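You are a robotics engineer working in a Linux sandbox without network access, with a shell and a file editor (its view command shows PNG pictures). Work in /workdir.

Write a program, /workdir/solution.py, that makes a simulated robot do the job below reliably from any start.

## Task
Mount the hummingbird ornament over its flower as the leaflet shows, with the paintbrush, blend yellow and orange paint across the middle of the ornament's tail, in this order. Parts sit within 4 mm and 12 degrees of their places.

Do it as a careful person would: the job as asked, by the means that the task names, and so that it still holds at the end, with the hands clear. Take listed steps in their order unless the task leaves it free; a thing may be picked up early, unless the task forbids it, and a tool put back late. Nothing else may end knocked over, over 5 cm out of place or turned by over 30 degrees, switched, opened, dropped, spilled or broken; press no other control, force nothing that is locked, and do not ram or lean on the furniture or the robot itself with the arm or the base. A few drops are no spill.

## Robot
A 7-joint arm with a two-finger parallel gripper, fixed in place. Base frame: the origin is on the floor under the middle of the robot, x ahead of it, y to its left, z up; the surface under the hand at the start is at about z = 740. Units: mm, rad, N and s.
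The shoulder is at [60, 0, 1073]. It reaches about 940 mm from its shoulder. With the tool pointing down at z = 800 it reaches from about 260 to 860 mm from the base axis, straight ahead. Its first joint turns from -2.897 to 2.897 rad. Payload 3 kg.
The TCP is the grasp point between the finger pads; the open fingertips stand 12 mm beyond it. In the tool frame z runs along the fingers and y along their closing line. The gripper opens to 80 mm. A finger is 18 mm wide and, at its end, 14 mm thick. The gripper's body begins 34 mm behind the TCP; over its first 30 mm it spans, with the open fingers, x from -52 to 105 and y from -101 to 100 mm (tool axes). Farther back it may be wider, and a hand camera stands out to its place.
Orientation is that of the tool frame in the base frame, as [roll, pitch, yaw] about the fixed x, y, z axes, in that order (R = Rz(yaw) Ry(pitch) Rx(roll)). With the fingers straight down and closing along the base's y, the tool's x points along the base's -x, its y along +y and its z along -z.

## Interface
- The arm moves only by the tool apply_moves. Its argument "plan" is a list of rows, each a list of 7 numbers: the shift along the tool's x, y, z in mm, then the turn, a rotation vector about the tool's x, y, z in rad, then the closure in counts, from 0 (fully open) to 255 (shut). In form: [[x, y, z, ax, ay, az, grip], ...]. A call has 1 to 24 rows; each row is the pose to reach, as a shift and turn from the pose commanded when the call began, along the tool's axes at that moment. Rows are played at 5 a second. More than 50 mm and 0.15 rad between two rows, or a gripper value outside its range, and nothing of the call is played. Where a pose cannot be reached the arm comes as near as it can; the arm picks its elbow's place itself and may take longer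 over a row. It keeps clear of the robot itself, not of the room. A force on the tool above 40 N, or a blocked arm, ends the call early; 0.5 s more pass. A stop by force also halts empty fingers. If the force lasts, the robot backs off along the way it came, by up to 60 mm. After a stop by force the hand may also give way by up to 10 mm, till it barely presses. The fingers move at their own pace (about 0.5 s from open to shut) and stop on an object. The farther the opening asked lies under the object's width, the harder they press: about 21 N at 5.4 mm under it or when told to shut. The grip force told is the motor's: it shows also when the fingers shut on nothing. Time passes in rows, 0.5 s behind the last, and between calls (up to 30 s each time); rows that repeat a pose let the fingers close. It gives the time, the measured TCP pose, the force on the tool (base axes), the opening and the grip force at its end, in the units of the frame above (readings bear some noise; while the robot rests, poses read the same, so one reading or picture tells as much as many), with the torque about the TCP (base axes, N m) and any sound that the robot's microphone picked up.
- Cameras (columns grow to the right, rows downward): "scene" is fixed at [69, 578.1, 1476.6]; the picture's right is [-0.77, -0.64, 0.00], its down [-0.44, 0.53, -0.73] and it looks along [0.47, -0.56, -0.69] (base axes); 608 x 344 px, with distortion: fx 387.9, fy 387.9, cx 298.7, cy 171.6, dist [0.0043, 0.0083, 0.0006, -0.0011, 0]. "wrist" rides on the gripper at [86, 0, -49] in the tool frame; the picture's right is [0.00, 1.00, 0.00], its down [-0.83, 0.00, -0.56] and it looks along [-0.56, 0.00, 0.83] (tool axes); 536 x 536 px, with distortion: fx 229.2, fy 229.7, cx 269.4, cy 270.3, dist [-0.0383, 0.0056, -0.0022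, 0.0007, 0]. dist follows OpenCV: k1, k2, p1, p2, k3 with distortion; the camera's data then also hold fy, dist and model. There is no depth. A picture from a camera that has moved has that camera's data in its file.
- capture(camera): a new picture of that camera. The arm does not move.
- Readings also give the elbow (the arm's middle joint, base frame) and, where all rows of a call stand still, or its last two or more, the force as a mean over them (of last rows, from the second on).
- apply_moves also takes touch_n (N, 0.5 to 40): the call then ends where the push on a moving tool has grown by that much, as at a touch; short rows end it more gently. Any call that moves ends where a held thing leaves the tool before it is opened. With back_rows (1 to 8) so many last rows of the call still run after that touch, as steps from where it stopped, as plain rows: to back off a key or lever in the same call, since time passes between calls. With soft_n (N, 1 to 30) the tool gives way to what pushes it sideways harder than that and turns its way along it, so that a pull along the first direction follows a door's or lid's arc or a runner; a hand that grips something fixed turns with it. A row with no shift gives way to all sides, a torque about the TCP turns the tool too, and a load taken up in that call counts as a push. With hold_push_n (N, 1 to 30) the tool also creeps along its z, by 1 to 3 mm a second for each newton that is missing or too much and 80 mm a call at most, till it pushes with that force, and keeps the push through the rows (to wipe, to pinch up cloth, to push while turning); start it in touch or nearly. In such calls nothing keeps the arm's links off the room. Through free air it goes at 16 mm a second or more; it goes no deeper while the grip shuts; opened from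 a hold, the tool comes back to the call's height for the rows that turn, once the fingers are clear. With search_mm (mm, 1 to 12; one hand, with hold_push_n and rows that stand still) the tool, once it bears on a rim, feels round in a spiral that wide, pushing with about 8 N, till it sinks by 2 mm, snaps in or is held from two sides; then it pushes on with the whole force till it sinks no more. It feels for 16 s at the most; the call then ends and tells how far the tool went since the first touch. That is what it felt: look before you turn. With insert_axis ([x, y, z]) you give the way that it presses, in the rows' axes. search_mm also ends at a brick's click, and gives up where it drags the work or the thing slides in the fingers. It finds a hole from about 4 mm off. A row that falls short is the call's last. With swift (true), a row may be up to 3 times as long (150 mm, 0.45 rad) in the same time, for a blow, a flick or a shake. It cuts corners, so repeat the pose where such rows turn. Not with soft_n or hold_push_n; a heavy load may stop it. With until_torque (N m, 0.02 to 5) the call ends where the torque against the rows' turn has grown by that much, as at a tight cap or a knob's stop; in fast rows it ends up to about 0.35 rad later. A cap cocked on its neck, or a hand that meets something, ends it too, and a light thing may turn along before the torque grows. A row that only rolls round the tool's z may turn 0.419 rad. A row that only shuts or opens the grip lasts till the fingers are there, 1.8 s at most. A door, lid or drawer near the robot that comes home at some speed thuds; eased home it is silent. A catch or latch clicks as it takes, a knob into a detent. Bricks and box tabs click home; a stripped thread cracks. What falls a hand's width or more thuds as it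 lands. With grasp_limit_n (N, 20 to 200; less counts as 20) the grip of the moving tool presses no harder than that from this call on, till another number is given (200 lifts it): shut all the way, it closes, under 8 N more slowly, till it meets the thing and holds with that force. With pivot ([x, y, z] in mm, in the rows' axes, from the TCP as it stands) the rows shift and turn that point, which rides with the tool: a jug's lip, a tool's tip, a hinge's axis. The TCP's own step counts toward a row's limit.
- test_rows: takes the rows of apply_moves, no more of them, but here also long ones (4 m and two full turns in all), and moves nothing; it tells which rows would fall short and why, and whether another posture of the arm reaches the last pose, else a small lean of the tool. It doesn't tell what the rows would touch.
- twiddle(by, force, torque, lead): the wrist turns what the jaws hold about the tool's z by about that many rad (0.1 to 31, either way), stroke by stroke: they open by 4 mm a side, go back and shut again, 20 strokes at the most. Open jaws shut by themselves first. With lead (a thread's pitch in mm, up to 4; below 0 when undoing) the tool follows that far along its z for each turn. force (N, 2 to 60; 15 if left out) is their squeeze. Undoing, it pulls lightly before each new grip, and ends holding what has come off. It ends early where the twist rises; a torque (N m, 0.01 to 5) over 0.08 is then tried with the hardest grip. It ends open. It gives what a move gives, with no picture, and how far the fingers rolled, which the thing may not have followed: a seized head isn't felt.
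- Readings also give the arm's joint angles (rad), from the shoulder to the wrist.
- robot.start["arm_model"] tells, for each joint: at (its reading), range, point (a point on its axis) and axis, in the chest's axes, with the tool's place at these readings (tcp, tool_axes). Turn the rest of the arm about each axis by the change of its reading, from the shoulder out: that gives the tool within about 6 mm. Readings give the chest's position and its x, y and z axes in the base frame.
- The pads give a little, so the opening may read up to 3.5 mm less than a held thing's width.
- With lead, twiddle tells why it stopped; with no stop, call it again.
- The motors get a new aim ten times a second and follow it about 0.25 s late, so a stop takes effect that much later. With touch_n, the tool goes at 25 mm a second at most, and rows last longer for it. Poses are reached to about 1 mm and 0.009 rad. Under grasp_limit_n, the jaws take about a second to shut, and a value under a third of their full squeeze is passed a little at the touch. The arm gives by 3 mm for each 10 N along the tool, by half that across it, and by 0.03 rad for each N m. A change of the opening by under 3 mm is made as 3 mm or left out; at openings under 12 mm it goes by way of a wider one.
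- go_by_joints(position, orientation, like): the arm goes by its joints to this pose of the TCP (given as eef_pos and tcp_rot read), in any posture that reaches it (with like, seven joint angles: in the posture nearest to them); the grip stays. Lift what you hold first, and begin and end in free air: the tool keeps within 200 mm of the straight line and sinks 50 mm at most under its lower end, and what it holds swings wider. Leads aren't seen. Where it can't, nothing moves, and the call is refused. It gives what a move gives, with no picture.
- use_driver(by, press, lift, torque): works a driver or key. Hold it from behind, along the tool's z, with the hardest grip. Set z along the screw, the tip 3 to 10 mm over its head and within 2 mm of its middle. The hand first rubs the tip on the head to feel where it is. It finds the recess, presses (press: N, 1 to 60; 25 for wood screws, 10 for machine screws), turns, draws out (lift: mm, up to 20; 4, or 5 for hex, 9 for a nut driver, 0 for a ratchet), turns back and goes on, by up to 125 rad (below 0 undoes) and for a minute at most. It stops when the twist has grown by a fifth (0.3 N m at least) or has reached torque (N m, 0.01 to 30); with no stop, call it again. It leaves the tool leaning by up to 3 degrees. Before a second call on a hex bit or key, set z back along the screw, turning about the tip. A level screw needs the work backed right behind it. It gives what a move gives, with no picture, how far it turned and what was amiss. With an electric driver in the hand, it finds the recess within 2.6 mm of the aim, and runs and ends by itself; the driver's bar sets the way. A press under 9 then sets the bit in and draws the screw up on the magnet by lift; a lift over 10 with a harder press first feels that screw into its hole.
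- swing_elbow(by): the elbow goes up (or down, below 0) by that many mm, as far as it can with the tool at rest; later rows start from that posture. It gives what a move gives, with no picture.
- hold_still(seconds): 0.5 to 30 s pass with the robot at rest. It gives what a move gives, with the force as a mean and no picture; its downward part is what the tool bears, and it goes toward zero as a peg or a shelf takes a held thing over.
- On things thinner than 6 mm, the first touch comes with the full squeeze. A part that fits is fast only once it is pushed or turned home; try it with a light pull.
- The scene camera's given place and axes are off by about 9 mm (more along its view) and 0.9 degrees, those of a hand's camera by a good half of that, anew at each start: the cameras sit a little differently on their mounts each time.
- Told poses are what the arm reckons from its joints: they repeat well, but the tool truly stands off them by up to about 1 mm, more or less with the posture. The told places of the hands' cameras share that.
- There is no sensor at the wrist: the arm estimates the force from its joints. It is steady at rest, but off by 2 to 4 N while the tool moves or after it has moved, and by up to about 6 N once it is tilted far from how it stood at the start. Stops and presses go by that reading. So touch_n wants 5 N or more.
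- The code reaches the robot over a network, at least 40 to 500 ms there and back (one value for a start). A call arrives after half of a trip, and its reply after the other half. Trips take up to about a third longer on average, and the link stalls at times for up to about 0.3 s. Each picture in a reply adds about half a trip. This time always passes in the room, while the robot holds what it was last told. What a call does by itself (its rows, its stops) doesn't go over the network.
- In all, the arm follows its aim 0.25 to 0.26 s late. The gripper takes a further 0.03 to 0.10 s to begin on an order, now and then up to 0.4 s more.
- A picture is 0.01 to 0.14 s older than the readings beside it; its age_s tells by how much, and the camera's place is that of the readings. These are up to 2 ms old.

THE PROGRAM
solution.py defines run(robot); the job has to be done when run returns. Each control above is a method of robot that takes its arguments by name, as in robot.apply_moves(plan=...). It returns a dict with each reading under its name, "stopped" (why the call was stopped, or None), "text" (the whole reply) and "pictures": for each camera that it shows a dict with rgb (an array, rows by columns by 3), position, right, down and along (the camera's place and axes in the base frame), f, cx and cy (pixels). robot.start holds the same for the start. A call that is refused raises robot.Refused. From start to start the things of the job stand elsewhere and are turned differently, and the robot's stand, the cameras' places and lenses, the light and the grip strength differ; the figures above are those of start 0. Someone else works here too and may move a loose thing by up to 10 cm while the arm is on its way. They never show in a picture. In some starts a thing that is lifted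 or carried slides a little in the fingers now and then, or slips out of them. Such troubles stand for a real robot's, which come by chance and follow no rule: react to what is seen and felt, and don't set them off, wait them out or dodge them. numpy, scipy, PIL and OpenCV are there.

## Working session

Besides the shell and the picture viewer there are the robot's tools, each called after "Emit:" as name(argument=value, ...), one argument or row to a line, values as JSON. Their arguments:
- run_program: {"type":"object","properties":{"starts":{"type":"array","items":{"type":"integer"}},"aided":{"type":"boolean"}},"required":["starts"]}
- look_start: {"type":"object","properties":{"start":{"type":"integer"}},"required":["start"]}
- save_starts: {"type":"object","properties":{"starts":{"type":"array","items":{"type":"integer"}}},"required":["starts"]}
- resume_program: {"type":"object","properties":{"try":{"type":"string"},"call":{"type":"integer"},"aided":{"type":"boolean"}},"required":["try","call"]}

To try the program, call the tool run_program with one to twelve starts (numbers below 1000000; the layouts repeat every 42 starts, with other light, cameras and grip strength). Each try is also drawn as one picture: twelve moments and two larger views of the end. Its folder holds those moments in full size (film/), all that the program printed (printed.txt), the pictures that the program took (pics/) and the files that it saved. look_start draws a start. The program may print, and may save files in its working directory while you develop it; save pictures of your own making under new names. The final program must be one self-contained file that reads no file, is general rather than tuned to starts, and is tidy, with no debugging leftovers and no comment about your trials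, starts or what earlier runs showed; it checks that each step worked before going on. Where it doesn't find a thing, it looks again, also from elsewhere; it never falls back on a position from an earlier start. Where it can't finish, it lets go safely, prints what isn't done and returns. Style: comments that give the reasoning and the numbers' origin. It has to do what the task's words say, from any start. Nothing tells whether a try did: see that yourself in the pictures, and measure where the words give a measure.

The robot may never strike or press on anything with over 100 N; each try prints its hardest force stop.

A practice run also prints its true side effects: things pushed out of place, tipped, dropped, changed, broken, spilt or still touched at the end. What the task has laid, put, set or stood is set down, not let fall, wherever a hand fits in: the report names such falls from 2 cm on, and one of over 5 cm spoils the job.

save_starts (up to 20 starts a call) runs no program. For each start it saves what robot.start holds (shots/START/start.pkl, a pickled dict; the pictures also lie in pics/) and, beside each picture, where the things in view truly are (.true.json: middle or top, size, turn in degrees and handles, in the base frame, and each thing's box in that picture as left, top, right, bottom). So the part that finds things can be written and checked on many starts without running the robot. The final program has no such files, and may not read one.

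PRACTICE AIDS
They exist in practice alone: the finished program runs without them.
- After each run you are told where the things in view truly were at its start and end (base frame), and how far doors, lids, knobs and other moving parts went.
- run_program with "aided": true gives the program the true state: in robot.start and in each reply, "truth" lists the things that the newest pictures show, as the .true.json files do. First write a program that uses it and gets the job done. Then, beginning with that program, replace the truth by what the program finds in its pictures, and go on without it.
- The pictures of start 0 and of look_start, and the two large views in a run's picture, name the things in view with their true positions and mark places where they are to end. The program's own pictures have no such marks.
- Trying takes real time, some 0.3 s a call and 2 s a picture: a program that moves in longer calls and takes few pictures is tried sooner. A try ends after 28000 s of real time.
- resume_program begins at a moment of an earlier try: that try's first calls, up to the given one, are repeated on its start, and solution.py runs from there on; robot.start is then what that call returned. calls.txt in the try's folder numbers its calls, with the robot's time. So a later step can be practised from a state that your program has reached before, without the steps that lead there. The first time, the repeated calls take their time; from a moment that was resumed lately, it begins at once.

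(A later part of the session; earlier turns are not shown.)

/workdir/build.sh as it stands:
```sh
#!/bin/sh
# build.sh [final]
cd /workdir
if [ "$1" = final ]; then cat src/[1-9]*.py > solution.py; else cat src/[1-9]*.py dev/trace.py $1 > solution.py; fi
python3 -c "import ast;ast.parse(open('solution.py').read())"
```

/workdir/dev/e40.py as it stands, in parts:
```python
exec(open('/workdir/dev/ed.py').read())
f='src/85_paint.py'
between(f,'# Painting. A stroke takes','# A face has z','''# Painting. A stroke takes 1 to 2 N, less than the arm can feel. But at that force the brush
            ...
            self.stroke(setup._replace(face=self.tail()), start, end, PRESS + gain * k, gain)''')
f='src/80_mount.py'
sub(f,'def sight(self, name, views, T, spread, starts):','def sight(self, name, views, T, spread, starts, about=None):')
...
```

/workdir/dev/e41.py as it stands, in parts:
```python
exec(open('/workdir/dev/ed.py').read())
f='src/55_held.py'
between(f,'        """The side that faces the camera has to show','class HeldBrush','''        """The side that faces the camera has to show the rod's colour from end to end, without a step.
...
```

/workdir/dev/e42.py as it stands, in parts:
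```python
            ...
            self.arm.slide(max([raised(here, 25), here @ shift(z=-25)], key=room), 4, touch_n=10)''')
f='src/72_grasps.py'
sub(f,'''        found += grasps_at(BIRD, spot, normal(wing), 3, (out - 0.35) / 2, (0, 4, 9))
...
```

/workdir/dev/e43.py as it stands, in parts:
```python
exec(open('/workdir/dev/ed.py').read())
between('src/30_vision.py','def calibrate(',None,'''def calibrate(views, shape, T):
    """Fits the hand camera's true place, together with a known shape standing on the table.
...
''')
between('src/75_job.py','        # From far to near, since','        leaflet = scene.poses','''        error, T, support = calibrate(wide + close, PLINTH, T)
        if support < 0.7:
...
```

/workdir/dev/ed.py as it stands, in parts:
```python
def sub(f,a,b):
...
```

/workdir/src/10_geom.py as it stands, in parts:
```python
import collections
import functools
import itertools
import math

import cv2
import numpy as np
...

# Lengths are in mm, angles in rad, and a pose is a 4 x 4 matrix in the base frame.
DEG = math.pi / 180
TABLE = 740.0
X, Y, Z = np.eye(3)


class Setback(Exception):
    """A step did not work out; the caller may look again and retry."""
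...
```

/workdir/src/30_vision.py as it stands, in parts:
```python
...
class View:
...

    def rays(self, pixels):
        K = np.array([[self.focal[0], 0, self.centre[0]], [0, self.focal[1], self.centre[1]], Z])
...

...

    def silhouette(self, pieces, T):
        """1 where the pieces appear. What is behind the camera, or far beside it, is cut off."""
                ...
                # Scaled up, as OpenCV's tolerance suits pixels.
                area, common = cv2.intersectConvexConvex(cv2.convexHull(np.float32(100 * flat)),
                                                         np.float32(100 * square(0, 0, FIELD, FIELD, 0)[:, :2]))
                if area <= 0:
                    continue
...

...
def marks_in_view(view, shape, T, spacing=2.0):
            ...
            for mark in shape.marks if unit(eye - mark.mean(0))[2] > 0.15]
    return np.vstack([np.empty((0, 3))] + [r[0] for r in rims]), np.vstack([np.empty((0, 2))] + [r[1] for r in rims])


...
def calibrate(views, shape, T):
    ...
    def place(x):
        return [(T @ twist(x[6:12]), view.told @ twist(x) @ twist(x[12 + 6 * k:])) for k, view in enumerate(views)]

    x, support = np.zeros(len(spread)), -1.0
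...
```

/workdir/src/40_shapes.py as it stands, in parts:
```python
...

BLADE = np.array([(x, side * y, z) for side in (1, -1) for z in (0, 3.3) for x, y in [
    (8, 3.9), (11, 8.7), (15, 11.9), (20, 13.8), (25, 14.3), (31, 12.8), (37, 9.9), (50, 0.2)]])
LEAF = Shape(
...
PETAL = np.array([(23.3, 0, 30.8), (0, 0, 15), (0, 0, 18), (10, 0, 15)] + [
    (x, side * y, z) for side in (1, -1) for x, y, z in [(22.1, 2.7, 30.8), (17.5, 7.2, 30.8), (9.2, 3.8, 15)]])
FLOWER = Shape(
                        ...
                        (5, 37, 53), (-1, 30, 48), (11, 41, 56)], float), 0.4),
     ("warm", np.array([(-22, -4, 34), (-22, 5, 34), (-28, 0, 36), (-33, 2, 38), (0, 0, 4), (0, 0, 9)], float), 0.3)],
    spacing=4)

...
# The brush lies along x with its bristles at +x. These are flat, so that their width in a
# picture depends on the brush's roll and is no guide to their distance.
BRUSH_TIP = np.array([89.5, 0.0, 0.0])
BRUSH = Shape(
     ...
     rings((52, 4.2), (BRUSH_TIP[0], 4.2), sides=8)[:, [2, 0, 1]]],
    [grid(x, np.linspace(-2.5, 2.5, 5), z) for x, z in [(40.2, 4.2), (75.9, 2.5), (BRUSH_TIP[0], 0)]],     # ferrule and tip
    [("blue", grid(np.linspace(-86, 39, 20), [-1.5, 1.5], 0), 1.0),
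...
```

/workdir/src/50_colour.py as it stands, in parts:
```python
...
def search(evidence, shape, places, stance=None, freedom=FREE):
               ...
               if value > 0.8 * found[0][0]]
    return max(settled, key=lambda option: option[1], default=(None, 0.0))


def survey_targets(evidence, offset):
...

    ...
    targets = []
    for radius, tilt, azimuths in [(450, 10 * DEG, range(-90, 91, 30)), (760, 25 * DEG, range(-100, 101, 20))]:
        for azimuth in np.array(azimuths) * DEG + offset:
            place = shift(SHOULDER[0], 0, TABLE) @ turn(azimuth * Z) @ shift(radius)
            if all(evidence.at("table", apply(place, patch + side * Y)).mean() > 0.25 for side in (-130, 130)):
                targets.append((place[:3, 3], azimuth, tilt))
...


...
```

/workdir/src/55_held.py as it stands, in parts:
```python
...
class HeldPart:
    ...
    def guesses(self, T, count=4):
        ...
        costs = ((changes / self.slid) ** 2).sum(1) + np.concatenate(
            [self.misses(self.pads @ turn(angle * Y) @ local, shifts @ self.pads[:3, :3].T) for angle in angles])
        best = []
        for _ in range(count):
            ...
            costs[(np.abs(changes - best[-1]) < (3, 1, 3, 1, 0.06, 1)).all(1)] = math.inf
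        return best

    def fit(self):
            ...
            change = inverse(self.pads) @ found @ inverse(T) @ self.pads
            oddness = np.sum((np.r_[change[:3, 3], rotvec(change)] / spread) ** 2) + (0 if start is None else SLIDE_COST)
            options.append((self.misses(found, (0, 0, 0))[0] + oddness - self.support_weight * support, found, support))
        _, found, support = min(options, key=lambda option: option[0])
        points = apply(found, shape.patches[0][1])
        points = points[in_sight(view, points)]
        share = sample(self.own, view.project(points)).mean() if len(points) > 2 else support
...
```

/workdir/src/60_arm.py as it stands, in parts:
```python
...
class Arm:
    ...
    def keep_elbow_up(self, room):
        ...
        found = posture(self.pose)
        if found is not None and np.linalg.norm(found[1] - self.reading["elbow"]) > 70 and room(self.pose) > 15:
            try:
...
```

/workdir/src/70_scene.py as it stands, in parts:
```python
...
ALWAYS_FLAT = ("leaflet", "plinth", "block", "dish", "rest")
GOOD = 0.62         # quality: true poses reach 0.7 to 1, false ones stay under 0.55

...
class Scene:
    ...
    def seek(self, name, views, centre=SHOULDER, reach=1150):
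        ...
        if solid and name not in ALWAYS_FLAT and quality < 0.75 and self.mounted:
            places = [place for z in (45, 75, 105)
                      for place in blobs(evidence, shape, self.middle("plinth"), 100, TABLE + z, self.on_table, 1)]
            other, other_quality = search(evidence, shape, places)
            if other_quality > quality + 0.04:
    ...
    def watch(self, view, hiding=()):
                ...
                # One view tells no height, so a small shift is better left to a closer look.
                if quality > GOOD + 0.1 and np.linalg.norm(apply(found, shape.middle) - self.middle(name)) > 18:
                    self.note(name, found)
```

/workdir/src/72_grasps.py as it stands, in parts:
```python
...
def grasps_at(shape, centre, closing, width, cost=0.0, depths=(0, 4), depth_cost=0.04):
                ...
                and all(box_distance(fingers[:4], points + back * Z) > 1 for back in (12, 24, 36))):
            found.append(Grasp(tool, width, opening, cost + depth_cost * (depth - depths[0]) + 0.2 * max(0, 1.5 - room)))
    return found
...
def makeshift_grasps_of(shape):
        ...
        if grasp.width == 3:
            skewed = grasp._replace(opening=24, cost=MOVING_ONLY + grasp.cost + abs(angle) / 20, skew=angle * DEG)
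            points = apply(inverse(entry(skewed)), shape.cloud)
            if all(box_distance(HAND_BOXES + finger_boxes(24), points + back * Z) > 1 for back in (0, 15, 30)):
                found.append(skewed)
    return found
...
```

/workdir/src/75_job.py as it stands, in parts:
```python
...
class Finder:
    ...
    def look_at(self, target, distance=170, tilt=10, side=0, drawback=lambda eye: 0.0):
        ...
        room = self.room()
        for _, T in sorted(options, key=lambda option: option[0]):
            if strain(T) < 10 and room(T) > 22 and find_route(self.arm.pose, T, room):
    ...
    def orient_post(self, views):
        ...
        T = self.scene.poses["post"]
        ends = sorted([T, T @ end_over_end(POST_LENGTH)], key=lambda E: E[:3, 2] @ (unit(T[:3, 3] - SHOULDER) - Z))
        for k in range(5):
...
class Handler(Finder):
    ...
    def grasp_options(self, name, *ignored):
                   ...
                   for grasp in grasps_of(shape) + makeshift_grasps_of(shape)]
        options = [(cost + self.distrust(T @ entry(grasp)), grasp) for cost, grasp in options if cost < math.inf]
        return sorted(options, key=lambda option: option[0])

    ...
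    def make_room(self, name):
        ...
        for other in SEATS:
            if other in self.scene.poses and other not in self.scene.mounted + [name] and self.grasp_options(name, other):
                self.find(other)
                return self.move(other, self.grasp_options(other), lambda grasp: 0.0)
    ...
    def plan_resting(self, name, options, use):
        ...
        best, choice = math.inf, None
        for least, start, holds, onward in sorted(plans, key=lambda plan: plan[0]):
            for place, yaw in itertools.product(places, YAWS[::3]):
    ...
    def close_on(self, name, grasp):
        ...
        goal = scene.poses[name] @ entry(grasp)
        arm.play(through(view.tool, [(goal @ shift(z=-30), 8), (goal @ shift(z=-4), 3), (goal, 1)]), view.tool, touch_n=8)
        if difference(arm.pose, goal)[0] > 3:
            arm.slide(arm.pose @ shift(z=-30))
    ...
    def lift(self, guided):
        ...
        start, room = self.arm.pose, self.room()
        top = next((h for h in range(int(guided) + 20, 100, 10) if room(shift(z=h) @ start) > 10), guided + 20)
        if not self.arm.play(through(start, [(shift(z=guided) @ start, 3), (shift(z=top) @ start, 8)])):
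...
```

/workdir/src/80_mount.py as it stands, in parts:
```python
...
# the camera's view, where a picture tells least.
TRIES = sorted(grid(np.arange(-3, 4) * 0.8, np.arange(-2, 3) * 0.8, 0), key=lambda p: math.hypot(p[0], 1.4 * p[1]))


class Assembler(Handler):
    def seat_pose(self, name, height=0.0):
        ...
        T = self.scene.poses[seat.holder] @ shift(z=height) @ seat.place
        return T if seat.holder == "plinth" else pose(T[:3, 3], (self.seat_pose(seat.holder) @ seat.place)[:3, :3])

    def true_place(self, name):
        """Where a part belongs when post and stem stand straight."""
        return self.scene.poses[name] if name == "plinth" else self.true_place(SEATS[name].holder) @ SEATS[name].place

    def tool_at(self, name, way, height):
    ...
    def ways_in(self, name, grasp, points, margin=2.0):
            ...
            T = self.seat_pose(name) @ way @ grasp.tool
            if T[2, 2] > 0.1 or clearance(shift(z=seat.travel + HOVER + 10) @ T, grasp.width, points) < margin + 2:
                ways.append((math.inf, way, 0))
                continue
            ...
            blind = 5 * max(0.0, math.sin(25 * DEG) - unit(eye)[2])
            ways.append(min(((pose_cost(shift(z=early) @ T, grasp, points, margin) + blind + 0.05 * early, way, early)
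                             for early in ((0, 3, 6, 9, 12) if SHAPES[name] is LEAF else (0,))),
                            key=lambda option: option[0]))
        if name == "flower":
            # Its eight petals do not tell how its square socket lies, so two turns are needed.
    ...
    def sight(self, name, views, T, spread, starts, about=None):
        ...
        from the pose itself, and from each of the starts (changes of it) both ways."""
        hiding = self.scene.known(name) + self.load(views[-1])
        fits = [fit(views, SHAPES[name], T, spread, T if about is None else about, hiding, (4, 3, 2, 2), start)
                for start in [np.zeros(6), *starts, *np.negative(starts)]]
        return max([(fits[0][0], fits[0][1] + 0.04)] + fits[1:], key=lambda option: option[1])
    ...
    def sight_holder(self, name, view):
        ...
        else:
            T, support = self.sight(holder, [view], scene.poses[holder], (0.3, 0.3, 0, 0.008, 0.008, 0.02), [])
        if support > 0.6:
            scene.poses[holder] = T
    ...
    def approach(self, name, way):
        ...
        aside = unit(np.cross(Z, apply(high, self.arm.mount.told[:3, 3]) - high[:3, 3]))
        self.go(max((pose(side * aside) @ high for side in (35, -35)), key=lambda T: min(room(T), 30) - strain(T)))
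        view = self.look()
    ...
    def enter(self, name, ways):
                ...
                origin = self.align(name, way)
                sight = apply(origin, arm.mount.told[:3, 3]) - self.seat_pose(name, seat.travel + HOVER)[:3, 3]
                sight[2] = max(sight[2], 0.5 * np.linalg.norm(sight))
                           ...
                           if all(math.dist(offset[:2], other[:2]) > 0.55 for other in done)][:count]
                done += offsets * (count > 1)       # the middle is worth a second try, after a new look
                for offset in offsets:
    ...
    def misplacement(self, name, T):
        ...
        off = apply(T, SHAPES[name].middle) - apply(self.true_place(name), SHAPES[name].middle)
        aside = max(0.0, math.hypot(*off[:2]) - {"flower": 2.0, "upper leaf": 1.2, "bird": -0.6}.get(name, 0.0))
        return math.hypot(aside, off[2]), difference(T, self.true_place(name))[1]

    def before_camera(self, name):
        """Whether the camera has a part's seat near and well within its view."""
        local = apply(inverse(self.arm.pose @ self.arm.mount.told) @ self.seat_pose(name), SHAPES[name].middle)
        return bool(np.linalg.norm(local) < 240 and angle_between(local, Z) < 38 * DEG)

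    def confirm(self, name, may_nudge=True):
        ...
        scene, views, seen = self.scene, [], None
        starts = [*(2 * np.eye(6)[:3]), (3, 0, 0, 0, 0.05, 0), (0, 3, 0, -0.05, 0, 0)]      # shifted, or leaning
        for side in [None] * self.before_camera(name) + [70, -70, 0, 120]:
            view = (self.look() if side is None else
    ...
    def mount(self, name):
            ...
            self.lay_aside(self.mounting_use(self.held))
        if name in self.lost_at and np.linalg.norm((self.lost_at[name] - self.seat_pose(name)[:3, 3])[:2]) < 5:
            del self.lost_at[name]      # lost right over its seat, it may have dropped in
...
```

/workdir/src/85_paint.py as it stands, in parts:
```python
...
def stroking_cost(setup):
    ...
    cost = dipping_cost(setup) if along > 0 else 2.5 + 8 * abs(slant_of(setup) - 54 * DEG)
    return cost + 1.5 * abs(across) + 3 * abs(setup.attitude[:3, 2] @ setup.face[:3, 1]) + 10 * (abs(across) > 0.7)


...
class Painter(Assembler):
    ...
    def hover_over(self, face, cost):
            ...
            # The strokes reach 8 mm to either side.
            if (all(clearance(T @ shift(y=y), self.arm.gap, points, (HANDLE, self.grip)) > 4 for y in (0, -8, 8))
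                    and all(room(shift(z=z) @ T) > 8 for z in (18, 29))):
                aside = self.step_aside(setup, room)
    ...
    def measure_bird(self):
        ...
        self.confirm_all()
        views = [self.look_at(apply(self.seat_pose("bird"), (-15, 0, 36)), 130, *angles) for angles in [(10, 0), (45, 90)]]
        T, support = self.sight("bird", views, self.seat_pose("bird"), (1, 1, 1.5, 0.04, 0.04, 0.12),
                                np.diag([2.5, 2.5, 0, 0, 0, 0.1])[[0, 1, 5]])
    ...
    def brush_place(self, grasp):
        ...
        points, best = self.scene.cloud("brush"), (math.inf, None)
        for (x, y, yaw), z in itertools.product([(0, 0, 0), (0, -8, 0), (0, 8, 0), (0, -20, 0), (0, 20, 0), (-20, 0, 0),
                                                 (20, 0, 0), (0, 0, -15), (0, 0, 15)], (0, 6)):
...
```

```bash
cd /workdir && cp -r src src_bak36 && python3 - <<'E'
exec(open('dev/ed.py').read())
import glob
for f in glob.glob('src/*.py'):
    s=open(f).read()
    s=s.replace('key=lambda option: option[0]','key=by_cost').replace('key=lambda plan: plan[0]','key=by_cost').replace('key=lambda option: option[1]','key=by_quality')
    open(f,'w').write(s)
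sub('src/10_geom.py','import collections\n','''"""Mounts the hummingbird ornament over its flower and blends yellow and orange across its tail.

The leaflet's order is post, stem, two leaves, flower, bird; the painting follows. The hand camera
does all the measuring: it is calibrated on the plinth, and the things' poses come from fitting
their shapes to its pictures. Each step is checked by eye or by feel, and one that fails is taken
again from a new look.

Lengths are in mm, angles in rad, and a pose is a 4 x 4 matrix in the base frame.
"""

import collections
''')
sub('src/10_geom.py','import math\n','import math\nimport operator\n')
sub('src/10_geom.py','''# Lengths are in mm, angles in rad, and a pose is a 4 x 4 matrix in the base frame.
DEG = math.pi / 180
TABLE = 740.0
X, Y, Z = np.eye(3)
''','''DEG = math.pi / 180
TABLE = 740.0       # the height of the table top, from the robot's description
X, Y, Z = np.eye(3)
# Options are tuples that begin with their cost; findings are pairs of a result and its quality.
by_cost, by_quality = operator.itemgetter(0), operator.itemgetter(1)
''')
between('src/30_vision.py','    def rays(self, pixels):','    def silhouette(','')
sub('src/30_vision.py','''                area, common = cv2.intersectConvexConvex(cv2.convexHull(np.float32(100 * flat)),
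                                                         np.float32(100 * square(0, 0, FIELD, FIELD, 0)[:, :2]))
''','''                field = np.float32(100 * square(0, 0, FIELD, FIELD, 0)[:, :2])
                area, common = cv2.intersectConvexConvex(cv2.convexHull(np.float32(100 * flat)), field)
''')
sub('src/30_vision.py','''    return np.vstack([np.empty((0, 3))] + [r[0] for r in rims]), np.vstack([np.empty((0, 2))] + [r[1] for r in rims])
''','''    return (np.vstack([np.empty((0, 3))] + [r[0] for r in rims]),
            np.vstack([np.empty((0, 2))] + [r[1] for r in rims]))
''')
sub('src/30_vision.py','''view.told @ twist(x) @ twist(x[12 + 6 * k:])) for k, view''','''view.told @ twist(x) @ twist(x[12 + 6 * k:]))
                for k, view''')
sub('src/40_shapes.py','''    (x, side * y, z) for side in (1, -1) for x, y, z in [(22.1''','''    (x, side * y, z) for side in (1, -1)
    for x, y, z in [(22.1''')
sub('src/40_shapes.py','''(-33, 2, 38), (0, 0, 4), (0, 0, 9)], float), 0.3)],''','''(-33, 2, 38),
                        (0, 0, 4), (0, 0, 9)], float), 0.3)],''')
sub('src/40_shapes.py',''',     # ferrule and tip''',',')
sub('src/40_shapes.py','''# picture depends on the brush's roll and is no guide to their distance.
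''','''# picture depends on the brush's roll and is no guide to their distance. The marks are the two
# ends of the ferrule, and the tip.
''')
sub('src/50_colour.py','''    for radius, tilt, azimuths in [(450, 10 * DEG, range(-90, 91, 30)), (760, 25 * DEG, range(-100, 101, 20))]:
''','''    for radius, tilt, azimuths in [(450, 10 * DEG, range(-90, 91, 30)),
                                   (760, 25 * DEG, range(-100, 101, 20))]:
''')
sub('src/50_colour.py','''            if all(evidence.at("table", apply(place, patch + side * Y)).mean() > 0.25 for side in (-130, 130)):''',
'''            if all(evidence.at("table", apply(place, patch + y * Y)).mean() > 0.25 for y in (-130, 130)):''')
sub('src/55_held.py','''            [self.misses(self.pads @ turn(angle * Y) @ local, shifts @ self.pads[:3, :3].T) for angle in angles])''',
'''            [self.misses(self.pads @ turn(angle * Y) @ local, shifts @ self.pads[:3, :3].T)
             for angle in angles])''')
between('src/55_held.py','            oddness = np.sum(','        _, found, support = min(','''            oddness = np.sum((np.r_[change[:3, 3], rotvec(change)] / spread) ** 2)
            oddness += 0 if start is None else SLIDE_COST
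            misfit = self.misses(found, (0, 0, 0))[0] - self.support_weight * support
            options.append((misfit + oddness, found, support))
''')
sub('src/60_arm.py','''        if found is not None and np.linalg.norm(found[1] - self.reading["elbow"]) > 70 and room(self.pose) > 15:''',
'''        if found is not None and math.dist(found[1], self.reading["elbow"]) > 70 and room(self.pose) > 15:''')
sub('src/70_scene.py','''            places = [place for z in (45, 75, 105)
                      for place in blobs(evidence, shape, self.middle("plinth"), 100, TABLE + z, self.on_table, 1)]
''','''            places = [place for z in TABLE + np.array([45, 75, 105])
                      for place in blobs(evidence, shape, self.middle("plinth"), 100, z, self.on_table, 1)]
''')
sub('src/70_scene.py','np.linalg.norm(apply(found, shape.middle) - self.middle(name)) > 18','math.dist(apply(found, shape.middle), self.middle(name)) > 18')
sub('src/70_scene.py','# quality: true poses reach 0.7 to 1, false ones stay under 0.55','# quality: a true pose scores 0.7 to 1, a false one under 0.55')
sub('src/72_grasps.py','''            found.append(Grasp(tool, width, opening, cost + depth_cost * (depth - depths[0]) + 0.2 * max(0, 1.5 - room)))''',
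'''            extra = depth_cost * (depth - depths[0]) + 0.2 * max(0, 1.5 - room)
            found.append(Grasp(tool, width, opening, cost + extra))''')
between('src/72_grasps.py','            skewed = grasp._replace(','                found.append(skewed)','''            skewed = grasp._replace(opening=24, skew=angle * DEG,
                                    cost=MOVING_ONLY + grasp.cost + abs(angle) / 20)
            points, hand = apply(inverse(entry(skewed)), shape.cloud), HAND_BOXES + finger_boxes(24)
            if all(box_distance(hand, points + back * Z) > 1 for back in (0, 15, 30)):
''')
sub('src/75_job.py','''        ends = sorted([T, T @ end_over_end(POST_LENGTH)], key=lambda E: E[:3, 2] @ (unit(T[:3, 3] - SHOULDER) - Z))''',
'''        unseen = unit(T[:3, 3] - SHOULDER) - Z      # an end that faces this way is the harder to see
        ends = sorted([T, T @ end_over_end(POST_LENGTH)], key=lambda E: E[:3, 2] @ unseen)''')
sub('src/75_job.py','''        options = [(cost + self.distrust(T @ entry(grasp)), grasp) for cost, grasp in options if cost < math.inf]
        return sorted(options, key=by_cost)''','''        return sorted(((cost + self.distrust(T @ entry(grasp)), grasp)
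                       for cost, grasp in options if cost < math.inf), key=by_cost)''')
sub('src/75_job.py','''            if other in self.scene.poses and other not in self.scene.mounted + [name] and self.grasp_options(name, other):
''','''            loose = other in self.scene.poses and other not in self.scene.mounted
            if loose and other != name and self.grasp_options(name, other):
''')
sub('src/75_job.py','''        arm.play(through(view.tool, [(goal @ shift(z=-30), 8), (goal @ shift(z=-4), 3), (goal, 1)]), view.tool, touch_n=8)
''','''        way = through(view.tool, [(goal @ shift(z=-30), 8), (goal @ shift(z=-4), 3), (goal, 1)])
        arm.play(way, view.tool, touch_n=8)
''')
sub('src/75_job.py','''        top = next((h for h in range(int(guided) + 20, 100, 10) if room(shift(z=h) @ start) > 10), guided + 20)''',
'''        top = next((h for h in range(guided + 20, 100, 10) if room(shift(z=h) @ start) > 10), guided + 20)''')
sub('src/80_mount.py','''np.arange(-2, 3) * 0.8, 0), key=lambda p''','''np.arange(-2, 3) * 0.8, 0),
               key=lambda p''')
sub('src/80_mount.py','''        return T if seat.holder == "plinth" else pose(T[:3, 3], (self.seat_pose(seat.holder) @ seat.place)[:3, :3])
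''','''        if seat.holder == "plinth":
            return T
        return pose(T[:3, 3], (self.seat_pose(seat.holder) @ seat.place)[:3, :3])
''')
sub('src/80_mount.py','''        return self.scene.poses[name] if name == "plinth" else self.true_place(SEATS[name].holder) @ SEATS[name].place
''','''        if name == "plinth":
            return self.scene.poses[name]
        return self.true_place(SEATS[name].holder) @ SEATS[name].place
''')
sub('src/80_mount.py','''            if T[2, 2] > 0.1 or clearance(shift(z=seat.travel + HOVER + 10) @ T, grasp.width, points) < margin + 2:
''','''            high = shift(z=seat.travel + HOVER + 10) @ T
            if T[2, 2] > 0.1 or clearance(high, grasp.width, points) < margin + 2:
''')
between('src/80_mount.py','            ways.append(min(((pose_cost(','        if name == "flower":','''            cost, early = min((pose_cost(shift(z=early) @ T, grasp, points, margin) + 0.05 * early, early)
                              for early in ((0, 3, 6, 9, 12) if SHAPES[name] is LEAF else (0,)))
            ways.append((cost + blind, way, early))
''')
sub('src/80_mount.py','''        hiding = self.scene.known(name) + self.load(views[-1])
        fits = [fit(views, SHAPES[name], T, spread, T if about is None else about, hiding, (4, 3, 2, 2), start)
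''','''        hiding, about = self.scene.known(name) + self.load(views[-1]), T if about is None else about
        fits = [fit(views, SHAPES[name], T, spread, about, hiding, (4, 3, 2, 2), start)
''')
sub('src/80_mount.py','''            T, support = self.sight(holder, [view], scene.poses[holder], (0.3, 0.3, 0, 0.008, 0.008, 0.02), [])''',
'''            T, support = self.sight(holder, [view], scene.poses[holder],
                                    (0.3, 0.3, 0, 0.008, 0.008, 0.02), [])''')
sub('src/80_mount.py','''        self.go(max((pose(side * aside) @ high for side in (35, -35)), key=lambda T: min(room(T), 30) - strain(T)))''',
'''        stops = [pose(side * aside) @ high for side in (35, -35)]
        self.go(max(stops, key=lambda T: min(room(T), 30) - strain(T)))''')
between('src/80_mount.py','                sight = apply(origin, arm.mount.told','                done += offsets','''                mouth = self.seat_pose(name, seat.travel + HOVER)[:3, 3]
                sight = apply(origin, arm.mount.told[:3, 3]) - mouth
                sight[2] = max(sight[2], 0.5 * np.linalg.norm(sight))
                pattern = apply(turn(heading(sight) * Z), TRIES) + rise * sight / sight[2]
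                offsets = [offset for offset in pattern
                           if all(math.dist(offset[:2], other[:2]) > 0.55 for other in done)][:count]
''')
sub('src/80_mount.py','''        aside = max(0.0, math.hypot(*off[:2]) - {"flower": 2.0, "upper leaf": 1.2, "bird": -0.6}.get(name, 0.0))
''','''        allowance = {"flower": 2.0, "upper leaf": 1.2, "bird": -0.6}.get(name, 0.0)
        aside = max(0.0, math.hypot(*off[:2]) - allowance)
''')
sub('src/80_mount.py','''        local = apply(inverse(self.arm.pose @ self.arm.mount.told) @ self.seat_pose(name), SHAPES[name].middle)
''','''        camera = self.arm.pose @ self.arm.mount.told
        local = apply(inverse(camera) @ self.seat_pose(name), SHAPES[name].middle)
''')
sub('src/80_mount.py','''        starts = [*(2 * np.eye(6)[:3]), (3, 0, 0, 0, 0.05, 0), (0, 3, 0, -0.05, 0, 0)]      # shifted, or leaning
''','''        # The fit is begun from the part shifted, and from it leaning with its holder.
        starts = [*(2 * np.eye(6)[:3]), (3, 0, 0, 0, 0.05, 0), (0, 3, 0, -0.05, 0, 0)]
''')
sub('src/80_mount.py','np.linalg.norm((self.lost_at[name] - self.seat_pose(name)[:3, 3])[:2]) < 5','math.dist(self.lost_at[name][:2], self.seat_pose(name)[:2, 3]) < 5')
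sub('src/85_paint.py','''    return cost + 1.5 * abs(across) + 3 * abs(setup.attitude[:3, 2] @ setup.face[:3, 1]) + 10 * (abs(across) > 0.7)
''','''    pivots_across = abs(setup.attitude[:3, 2] @ setup.face[:3, 1])
    return cost + 1.5 * abs(across) + 3 * pivots_across + 10 * (abs(across) > 0.7)
''')
sub('src/85_paint.py','''(HANDLE, self.grip)) > 4 for y in (0, -8, 8))
                    and all(''','''(HANDLE, self.grip)) > 4
                    for y in (0, -8, 8)) and all(''')
sub('src/85_paint.py','''        views = [self.look_at(apply(self.seat_pose("bird"), (-15, 0, 36)), 130, *angles) for angles in [(10, 0), (45, 90)]]
''','''        rump = apply(self.seat_pose("bird"), (-15, 0, 36))
        views = [self.look_at(rump, 130, tilt, side) for tilt, side in [(10, 0), (45, 90)]]
''')
between('src/85_paint.py','        for (x, y, yaw), z in itertools.product([(0, 0, 0)','        return best','''        changes = [(0, 0, 0), (0, -8, 0), (0, 8, 0), (0, -20, 0), (0, 20, 0), (-20, 0, 0), (20, 0, 0),
                   (0, 0, -15), (0, 0, 15)]
        for (x, y, yaw), z in itertools.product(changes, (0, 6)):
            cost = math.hypot(x, y, yaw) / 8 + z / 5
            T = shift(z=z) @ self.brush_home @ shift(x, y) @ turn(yaw * DEG * Z)
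            if cost < best[0]:
                best = min(best, (cost + pose_cost(T @ grasp.tool, grasp, points, 0.5), T), key=by_cost)
''')
E
awk 'length>110{print FILENAME":"FNR":"$0}' src/*.py; grep -n "by_quality" src/*.py | cut -c1-140; grep -n "lift(" src/*.py | cut -c1-100; ./build.sh final; python3 -c "import solution"; sed -n 125,152p src/70_scene.py | head -5
```

```text
src/10_geom.py:26:by_cost, by_quality = operator.itemgetter(0), operator.itemgetter(1)
src/30_vision.py:258:        x, support = max((x, support), found, key=by_quality)
src/50_colour.py:194:    return max(settled, key=by_quality, default=(None, 0.0))
src/70_scene.py:69:                return max(found, search(evidence, shape, places, shift(z=TABLE + 20)), key=by_quality)
src/70_scene.py:76:        T, quality = max(found, key=by_quality)
src/75_job.py:127:                T, quality = max((T, quality), scene.seek(name, views, near, 200), key=by_quality)
src/80_mount.py:77:        return max([(fits[0][0], fits[0][1] + 0.04)] + fits[1:], key=by_quality)
src/75_job.py:280:        self.lift(20)
src/75_job.py:312:    def lift(self, guided):
src/80_mount.py:135:                self.lift(10)
        """Follows things that someone has moved: those that this view shows to be gone."""
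        evidence = Evidence([view])
        for name, T in list(self.poses.items()):
            shape = SHAPES[name]
            points = apply(T, shape.patches[0][1])
```

```bash
cd /workdir && wc solution.py && ./build.sh final && python -c "import solution; print('ok')" && md5sum solution.py && ls runs | tail -12
```

```text
  2571  16983 132559 solution.py
ok
cd9e85571574cc2010689eea6572167c  solution.py
034_start446
034_start448
034_start449
035_start445
036_start421
036_start422
036_start427
036_start450
036_start454
036_start455
036_start457
036_start461
```

```bash
cd /workdir && cat src/10_geom.py src/20_room.py | head -330
```

```text
"""Mounts the hummingbird ornament over its flower and blends yellow and orange across its tail.

The leaflet's order is post, stem, two leaves, flower, bird; the painting follows. The hand camera
does all the measuring: it is calibrated on the plinth, and the things' poses come from fitting
their shapes to its pictures. Each step is checked by eye or by feel, and one that fails is taken
again from a new look.

Lengths are in mm, angles in rad, and a pose is a 4 x 4 matrix in the base frame.
"""

import collections
import functools
import itertools
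import math
import operator

import cv2
import numpy as np
from scipy.spatial import ConvexHull, KDTree
from scipy.spatial.transform import Rotation

DEG = math.pi / 180
TABLE = 740.0       # the height of the table top, from the robot's description
X, Y, Z = np.eye(3)
# Options are tuples that begin with their cost; findings are pairs of a result and its quality.
by_cost, by_quality = operator.itemgetter(0), operator.itemgetter(1)


class Setback(Exception):
    """A step did not work out; the caller may look again and retry."""


class Regrip(Setback):
    """The held thing has to be put down and taken anew."""


# ---------------------------------------------------------------------------------------------
# Geometry
# ---------------------------------------------------------------------------------------------

def unit(v):
    v = np.asarray(v, float)
    return v / np.maximum(np.linalg.norm(v, axis=-1, keepdims=True), 1e-12)


def pose(p=(0, 0, 0), rotation=None):
    T = np.eye(4)
    T[:3, 3] = p
    if rotation is not None:
        T[:3, :3] = rotation
    return T


def shift(x=0.0, y=0.0, z=0.0):
    return pose((x, y, z))


def turn(vector):
    return pose(rotation=cv2.Rodrigues(np.asarray(vector, float))[0])


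def inverse(T):
    """Not by transposing, with which rounding errors would grow in poses that are often refined."""
    return np.linalg.inv(T)


def apply(T, points):
    return np.asarray(points, float) @ T[:3, :3].T + T[:3, 3]


def rotvec(T):
    return Rotation.from_matrix(T[:3, :3]).as_rotvec()


def difference(A, B):
    """Distance and angle between two poses."""
    return np.linalg.norm(A[:3, 3] - B[:3, 3]), np.linalg.norm(rotvec(inverse(A) @ B))


def between(A, B, share):
    T = A @ turn(share * rotvec(inverse(A) @ B))
    T[:3, 3] = A[:3, 3] + share * (B[:3, 3] - A[:3, 3])
    return T


def line(A, B, step, turn_step=0.1):
    """Poses from A (left out) to B, at most a step apart."""
    distance, angle = difference(A, B)
    n = max(1, math.ceil(distance / step), math.ceil(angle / turn_step))
    return [between(A, B, k / n) for k in range(1, n + 1)]


def through(start, stops):
    """Poses from the start through stops (pose, step on the way there)."""
    return [T for A, (B, step) in zip([start] + [stop[0] for stop in stops], stops) for T in line(A, B, step)]


def heading(v):
    return math.atan2(v[1], v[0])


def angle_between(a, b):
    return math.atan2(np.linalg.norm(np.cross(a, b)), np.dot(a, b))


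def wrap(angle):
    return (angle + math.pi) % (2 * math.pi) - math.pi


def frame(p, z_axis, y_axis):
    """The pose at p with this z axis and a y axis as near as possible to the given one."""
    z = unit(z_axis)
    x = unit(np.cross(y_axis, z))
    return pose(p, np.c_[x, np.cross(z, x), z])


def rolled(T, y_axis):
    """A pose turned about its x, till its y is as near as possible to the given axis."""
    return frame(T[:3, 3], T[:3, 0], y_axis) @ turn(-90 * DEG * Y)


# Fingers straight down, camera on the side of the base's -x.
DOWN = pose(rotation=np.diag([-1.0, 1.0, -1.0]))


# ---------------------------------------------------------------------------------------------
# Kinematics. The link lengths are those of robot.start["arm_model"], turned back to zero
# readings. The third joint is held at zero, which is the elbow-up posture.
# ---------------------------------------------------------------------------------------------

SHOULDER = np.array([60.0, 0.0, 1073.0])
UPPER, FORE, ELBOW_OFFSET, WRIST_OFFSET, WRIST_TO_TCP = 316.0, 384.0, 82.5, 88.0, 207.0
# Inside the joints' ranges, and clear of the stretched elbow (0.467) and straight wrist (0).
JOINT_LOW = np.array([-2.6, -1.0, -1.0, 0.55, -2.4, 0.22, -3.55])
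JOINT_HIGH = np.array([2.6, 1.65, 1.0, 2.92, 2.4, 3.0, 1.98])
# Work is planned within those limits; corrections and routes may pass them by this much.
JOINT_SLACK = np.array([0.1, 0.1, 0.1, 0.05, 0.1, 0.1, 0.08])


def forward(q):
    T = pose(SHOULDER) @ turn(q[0] * Z) @ turn(q[1] * Y) @ turn(q[2] * Z)
    T = T @ shift(ELBOW_OFFSET, 0, UPPER) @ turn(q[3] * Y) @ shift(-ELBOW_OFFSET, 0, FORE)
    T = T @ turn(q[4] * Z) @ turn(q[5] * Y) @ shift(-WRIST_OFFSET, 0, WRIST_TO_TCP)
    return T @ turn(q[6] * Z)


def posture(T):
    """Joint angles, elbow and wrist centre for a tool pose; None if it is out of reach.

    The wrist centre stands off the tool's axis towards the forearm, and the forearm's
    direction follows from the wrist centre, so the two are iterated."""
    upper, fore = math.hypot(UPPER, ELBOW_OFFSET), math.hypot(FORE, ELBOW_OFFSET)
    upper_kink, fore_kink = math.atan2(ELBOW_OFFSET, UPPER), math.atan2(ELBOW_OFFSET, FORE)
    z = T[:3, 2]
    hub = T[:3, 3] - WRIST_TO_TCP * z - SHOULDER
    side = -unit(hub - (hub @ z) * z)
    for _ in range(20):
        wrist = hub + WRIST_OFFSET * side
        reach, q1 = np.linalg.norm(wrist), heading(wrist)
        cosine = (reach ** 2 - upper ** 2 - fore ** 2) / (2 * upper * fore)
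        bend = math.acos(max(-1.0, min(1.0, cosine)))
        lean = (math.acos(wrist[2] / reach)
                - math.atan2(fore * math.sin(bend), upper + fore * math.cos(bend)))
        q2, q4 = lean - upper_kink, bend + upper_kink + fore_kink
        out = np.array([math.cos(q1), math.sin(q1), 0.0])
        forearm = math.sin(q2 + q4) * out + math.cos(q2 + q4) * Z
        change = -unit(forearm - (forearm @ z) * z) - side
        if change @ change < 1e-8:
            break
        side = unit(side + 0.8 * change)
    else:
        return None
    across = np.array([-out[1], out[0], 0.0])
    q5 = math.atan2(z @ across, z @ (math.cos(q2 + q4) * out - math.sin(q2 + q4) * Z))
    q6 = math.acos(max(-1.0, min(1.0, forearm @ z)))
    middle = (JOINT_LOW[6] + JOINT_HIGH[6]) / 2
    q7 = middle + wrap(math.atan2(-side @ T[:3, 1], side @ T[:3, 0]) - middle)
    q = np.array([q1, q2, 0.0, q4, q5, q6, q7])
    if (q < JOINT_LOW - JOINT_SLACK).any() or (q > JOINT_HIGH + JOINT_SLACK).any():
        return None
    return q, SHOULDER + upper * (math.sin(lean) * out + math.cos(lean) * Z), SHOULDER + wrist


def strain(T):
    """Grows from zero as a pose nears a joint's end, the stretched elbow or a straight wrist."""
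    found = posture(T)
    if found is None:
        return math.inf
    q = found[0]
    margin = np.minimum(q - JOINT_LOW, JOINT_HIGH - q)
    return float(np.sum(np.maximum(0, 1 - margin / 0.35) ** 2) + 0.2 * max(0.0, abs(q[4]) - 0.8)
                 + 10 * (margin < 0).any())


# ---------------------------------------------------------------------------------------------
# Keeping clear. Things are clouds of surface points, the hand is a set of boxes in the tool
# frame (low and high corner, from its outline in the scene camera), the arm a few capsules.
# ---------------------------------------------------------------------------------------------

HAND_BOXES = [[(-23, -102, -108), (23, 102, -34)],     # body
              [(-53, -17, -80), (-23, 17, -38)],       # block on its back
              [(23, -8, -95), (72, 8, -62)],           # camera stalk
              [(70, -15, -76), (106, 15, -44)],        # camera
              [(-46, -90, -150), (46, 100, -100)]]     # last link with its lug and cable
HAND_CAMERA, HAND_CAMERA_AXIS = (86, 0, -49), (-0.56, 0, 0.83)
CORNER_BITS = np.array([[i, j, k] for i in (0, 1) for j in (0, 1) for k in (0, 1)])


def finger_boxes(gap):
    boxes = []
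    for low, high in [((-9, gap / 2, -8), (9, gap / 2 + 14, 12)),
                      ((-11, gap / 2 + 1, -34), (11, gap / 2 + 25, -8))]:
        boxes += [[low, high], [(low[0], -high[1], low[2]), (high[0], -low[1], high[2])]]
    return boxes


def box_distance(boxes, points):
    """Least distance of the points from the boxes; below zero where one is inside."""
    if not len(points):
        return 100.0
    boxes = np.asarray(boxes, float)
    out = np.maximum(boxes[:, None, 0] - points, points - boxes[:, None, 1])
    return (np.linalg.norm(np.maximum(out, 0), axis=2) + np.minimum(out.max(2), 0)).min()


def height_of(boxes, T):
    """Height of the boxes' lowest corner over the table."""
    boxes = np.asarray(boxes, float)
    corners = boxes[:, :1] + CORNER_BITS * (boxes[:, 1:] - boxes[:, :1])
    return apply(T, corners)[..., 2].min() - TABLE


def capsule_distance(a, b, radius, points):
    distance = min(a[2], b[2]) - TABLE
    if len(points):
        share = np.clip((points - a) @ (b - a) / ((b - a) @ (b - a)), 0, 1)
        distance = min(distance, np.linalg.norm(points - a - share[:, None] * (b - a), axis=1).min())
    return distance - radius


def clearance(T, gap, points, load=None, table_under_fingers=True):
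    """The least room around hand, arm and load; -inf where the pose is out of reach.

    load is the held thing's (shape, pose in the tool frame)."""
    found = posture(T)
    if found is None:
        return -math.inf
    _, elbow, wrist = found
    local = apply(inverse(T), points)
    local = local[(np.abs(local - (25, 0, -30)) < (140, 150, 170)).all(1)]
    fingers = finger_boxes(gap)
    room = [box_distance(HAND_BOXES + fingers, local),
            height_of(HAND_BOXES + (fingers if table_under_fingers else []), T)]
    if load is not None:
        shape, grip = load
        room += [box_distance(shape.boxes, apply(inverse(grip), local)),
                 apply(T @ grip, shape.corners)[:, 2].min() - TABLE]
    hub = T[:3, 3] - WRIST_TO_TCP * T[:3, 2]
    # The forearm's shell passes the wrist on one side, up to 130 mm from its centre.
    aside = 72 * unit(np.cross(T[:3, 2], wrist - hub))
    high = points[points[:, 2] > min(hub[2], wrist[2]) - 170]
    for a, b, radius in [(hub + 60 * T[:3, 2], hub - 45 * T[:3, 2], 50),
                         (wrist - aside, wrist + aside, 58), (wrist, elbow, 70),
                         (wrist - aside, elbow, 55), (wrist + aside, elbow, 55)]:
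        room.append(capsule_distance(a, b, radius, high))
    return min(room)


def joint_path(start, goal):
    """Tool poses along the straight way between two postures, a row's length apart."""
    poses, last = [], forward(start)
    for share in np.linspace(0, 1, 2 + int(40 * np.abs(goal - start).max())):
        T = forward(start + share * (goal - start))
        distance, angle = difference(last, T)
        if distance > 24 or angle > 0.09:
            poses.append(T)
            last = T
    return poses + [forward(goal)]


def raised(T, rise):
    """The pose so much higher: straight up or, with the arm stretched, swung up at the shoulder."""
    if posture(shift(z=rise) @ T) is not None:
        return shift(z=rise) @ T
    axis = np.cross(T[:3, 3] - SHOULDER, Z)
    return pose(SHOULDER) @ turn(rise * axis / (axis @ axis)) @ pose(-SHOULDER) @ T


def find_route(start, goal, room):
    """Poses that lead from start to goal with room(pose) to spare all the way; None if none do.

    The way is up, across and down, as low as it may be. Where that is blocked, as by the
    leaflet, it goes by a pose drawn in towards the robot. The way up or down may be tight,
    if it has to be, and is then slower."""
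    def ramp(T, height, wanted):
        top = raised(T, max(0.0, height - T[2, 3]))
        poses = line(T, top, 2 * wanted) if height > T[2, 3] else []
        least = min(room(T) - 2.5, wanted)
        return (top, poses) if room(top) >= 18 and all(room(P) >= least for P in poses) else (None, [])

    for wanted, drawn_in in itertools.product((9.5, 3.5), (False, True)):
        for height in (0, 830, 870, 910, 950, 1000, 1060):
            (a, up), (b, down) = ramp(start, height, wanted), ramp(goal, height, wanted)
            if a is None or b is None:
                continue
            stops = [posture(a)[0], posture(b)[0]]
            if drawn_in:
                stops[1:1] = [np.array([q[0], 0, 0, 2.0, 0, 1.14, q[6]]) for q in stops]
            across = [T for p, q in zip(stops, stops[1:]) for T in joint_path(p, q)]
            if all(room(T) >= 18 for T in across):
                return up + across + down[-2::-1] + ([goal] if down else [])
    return None
```

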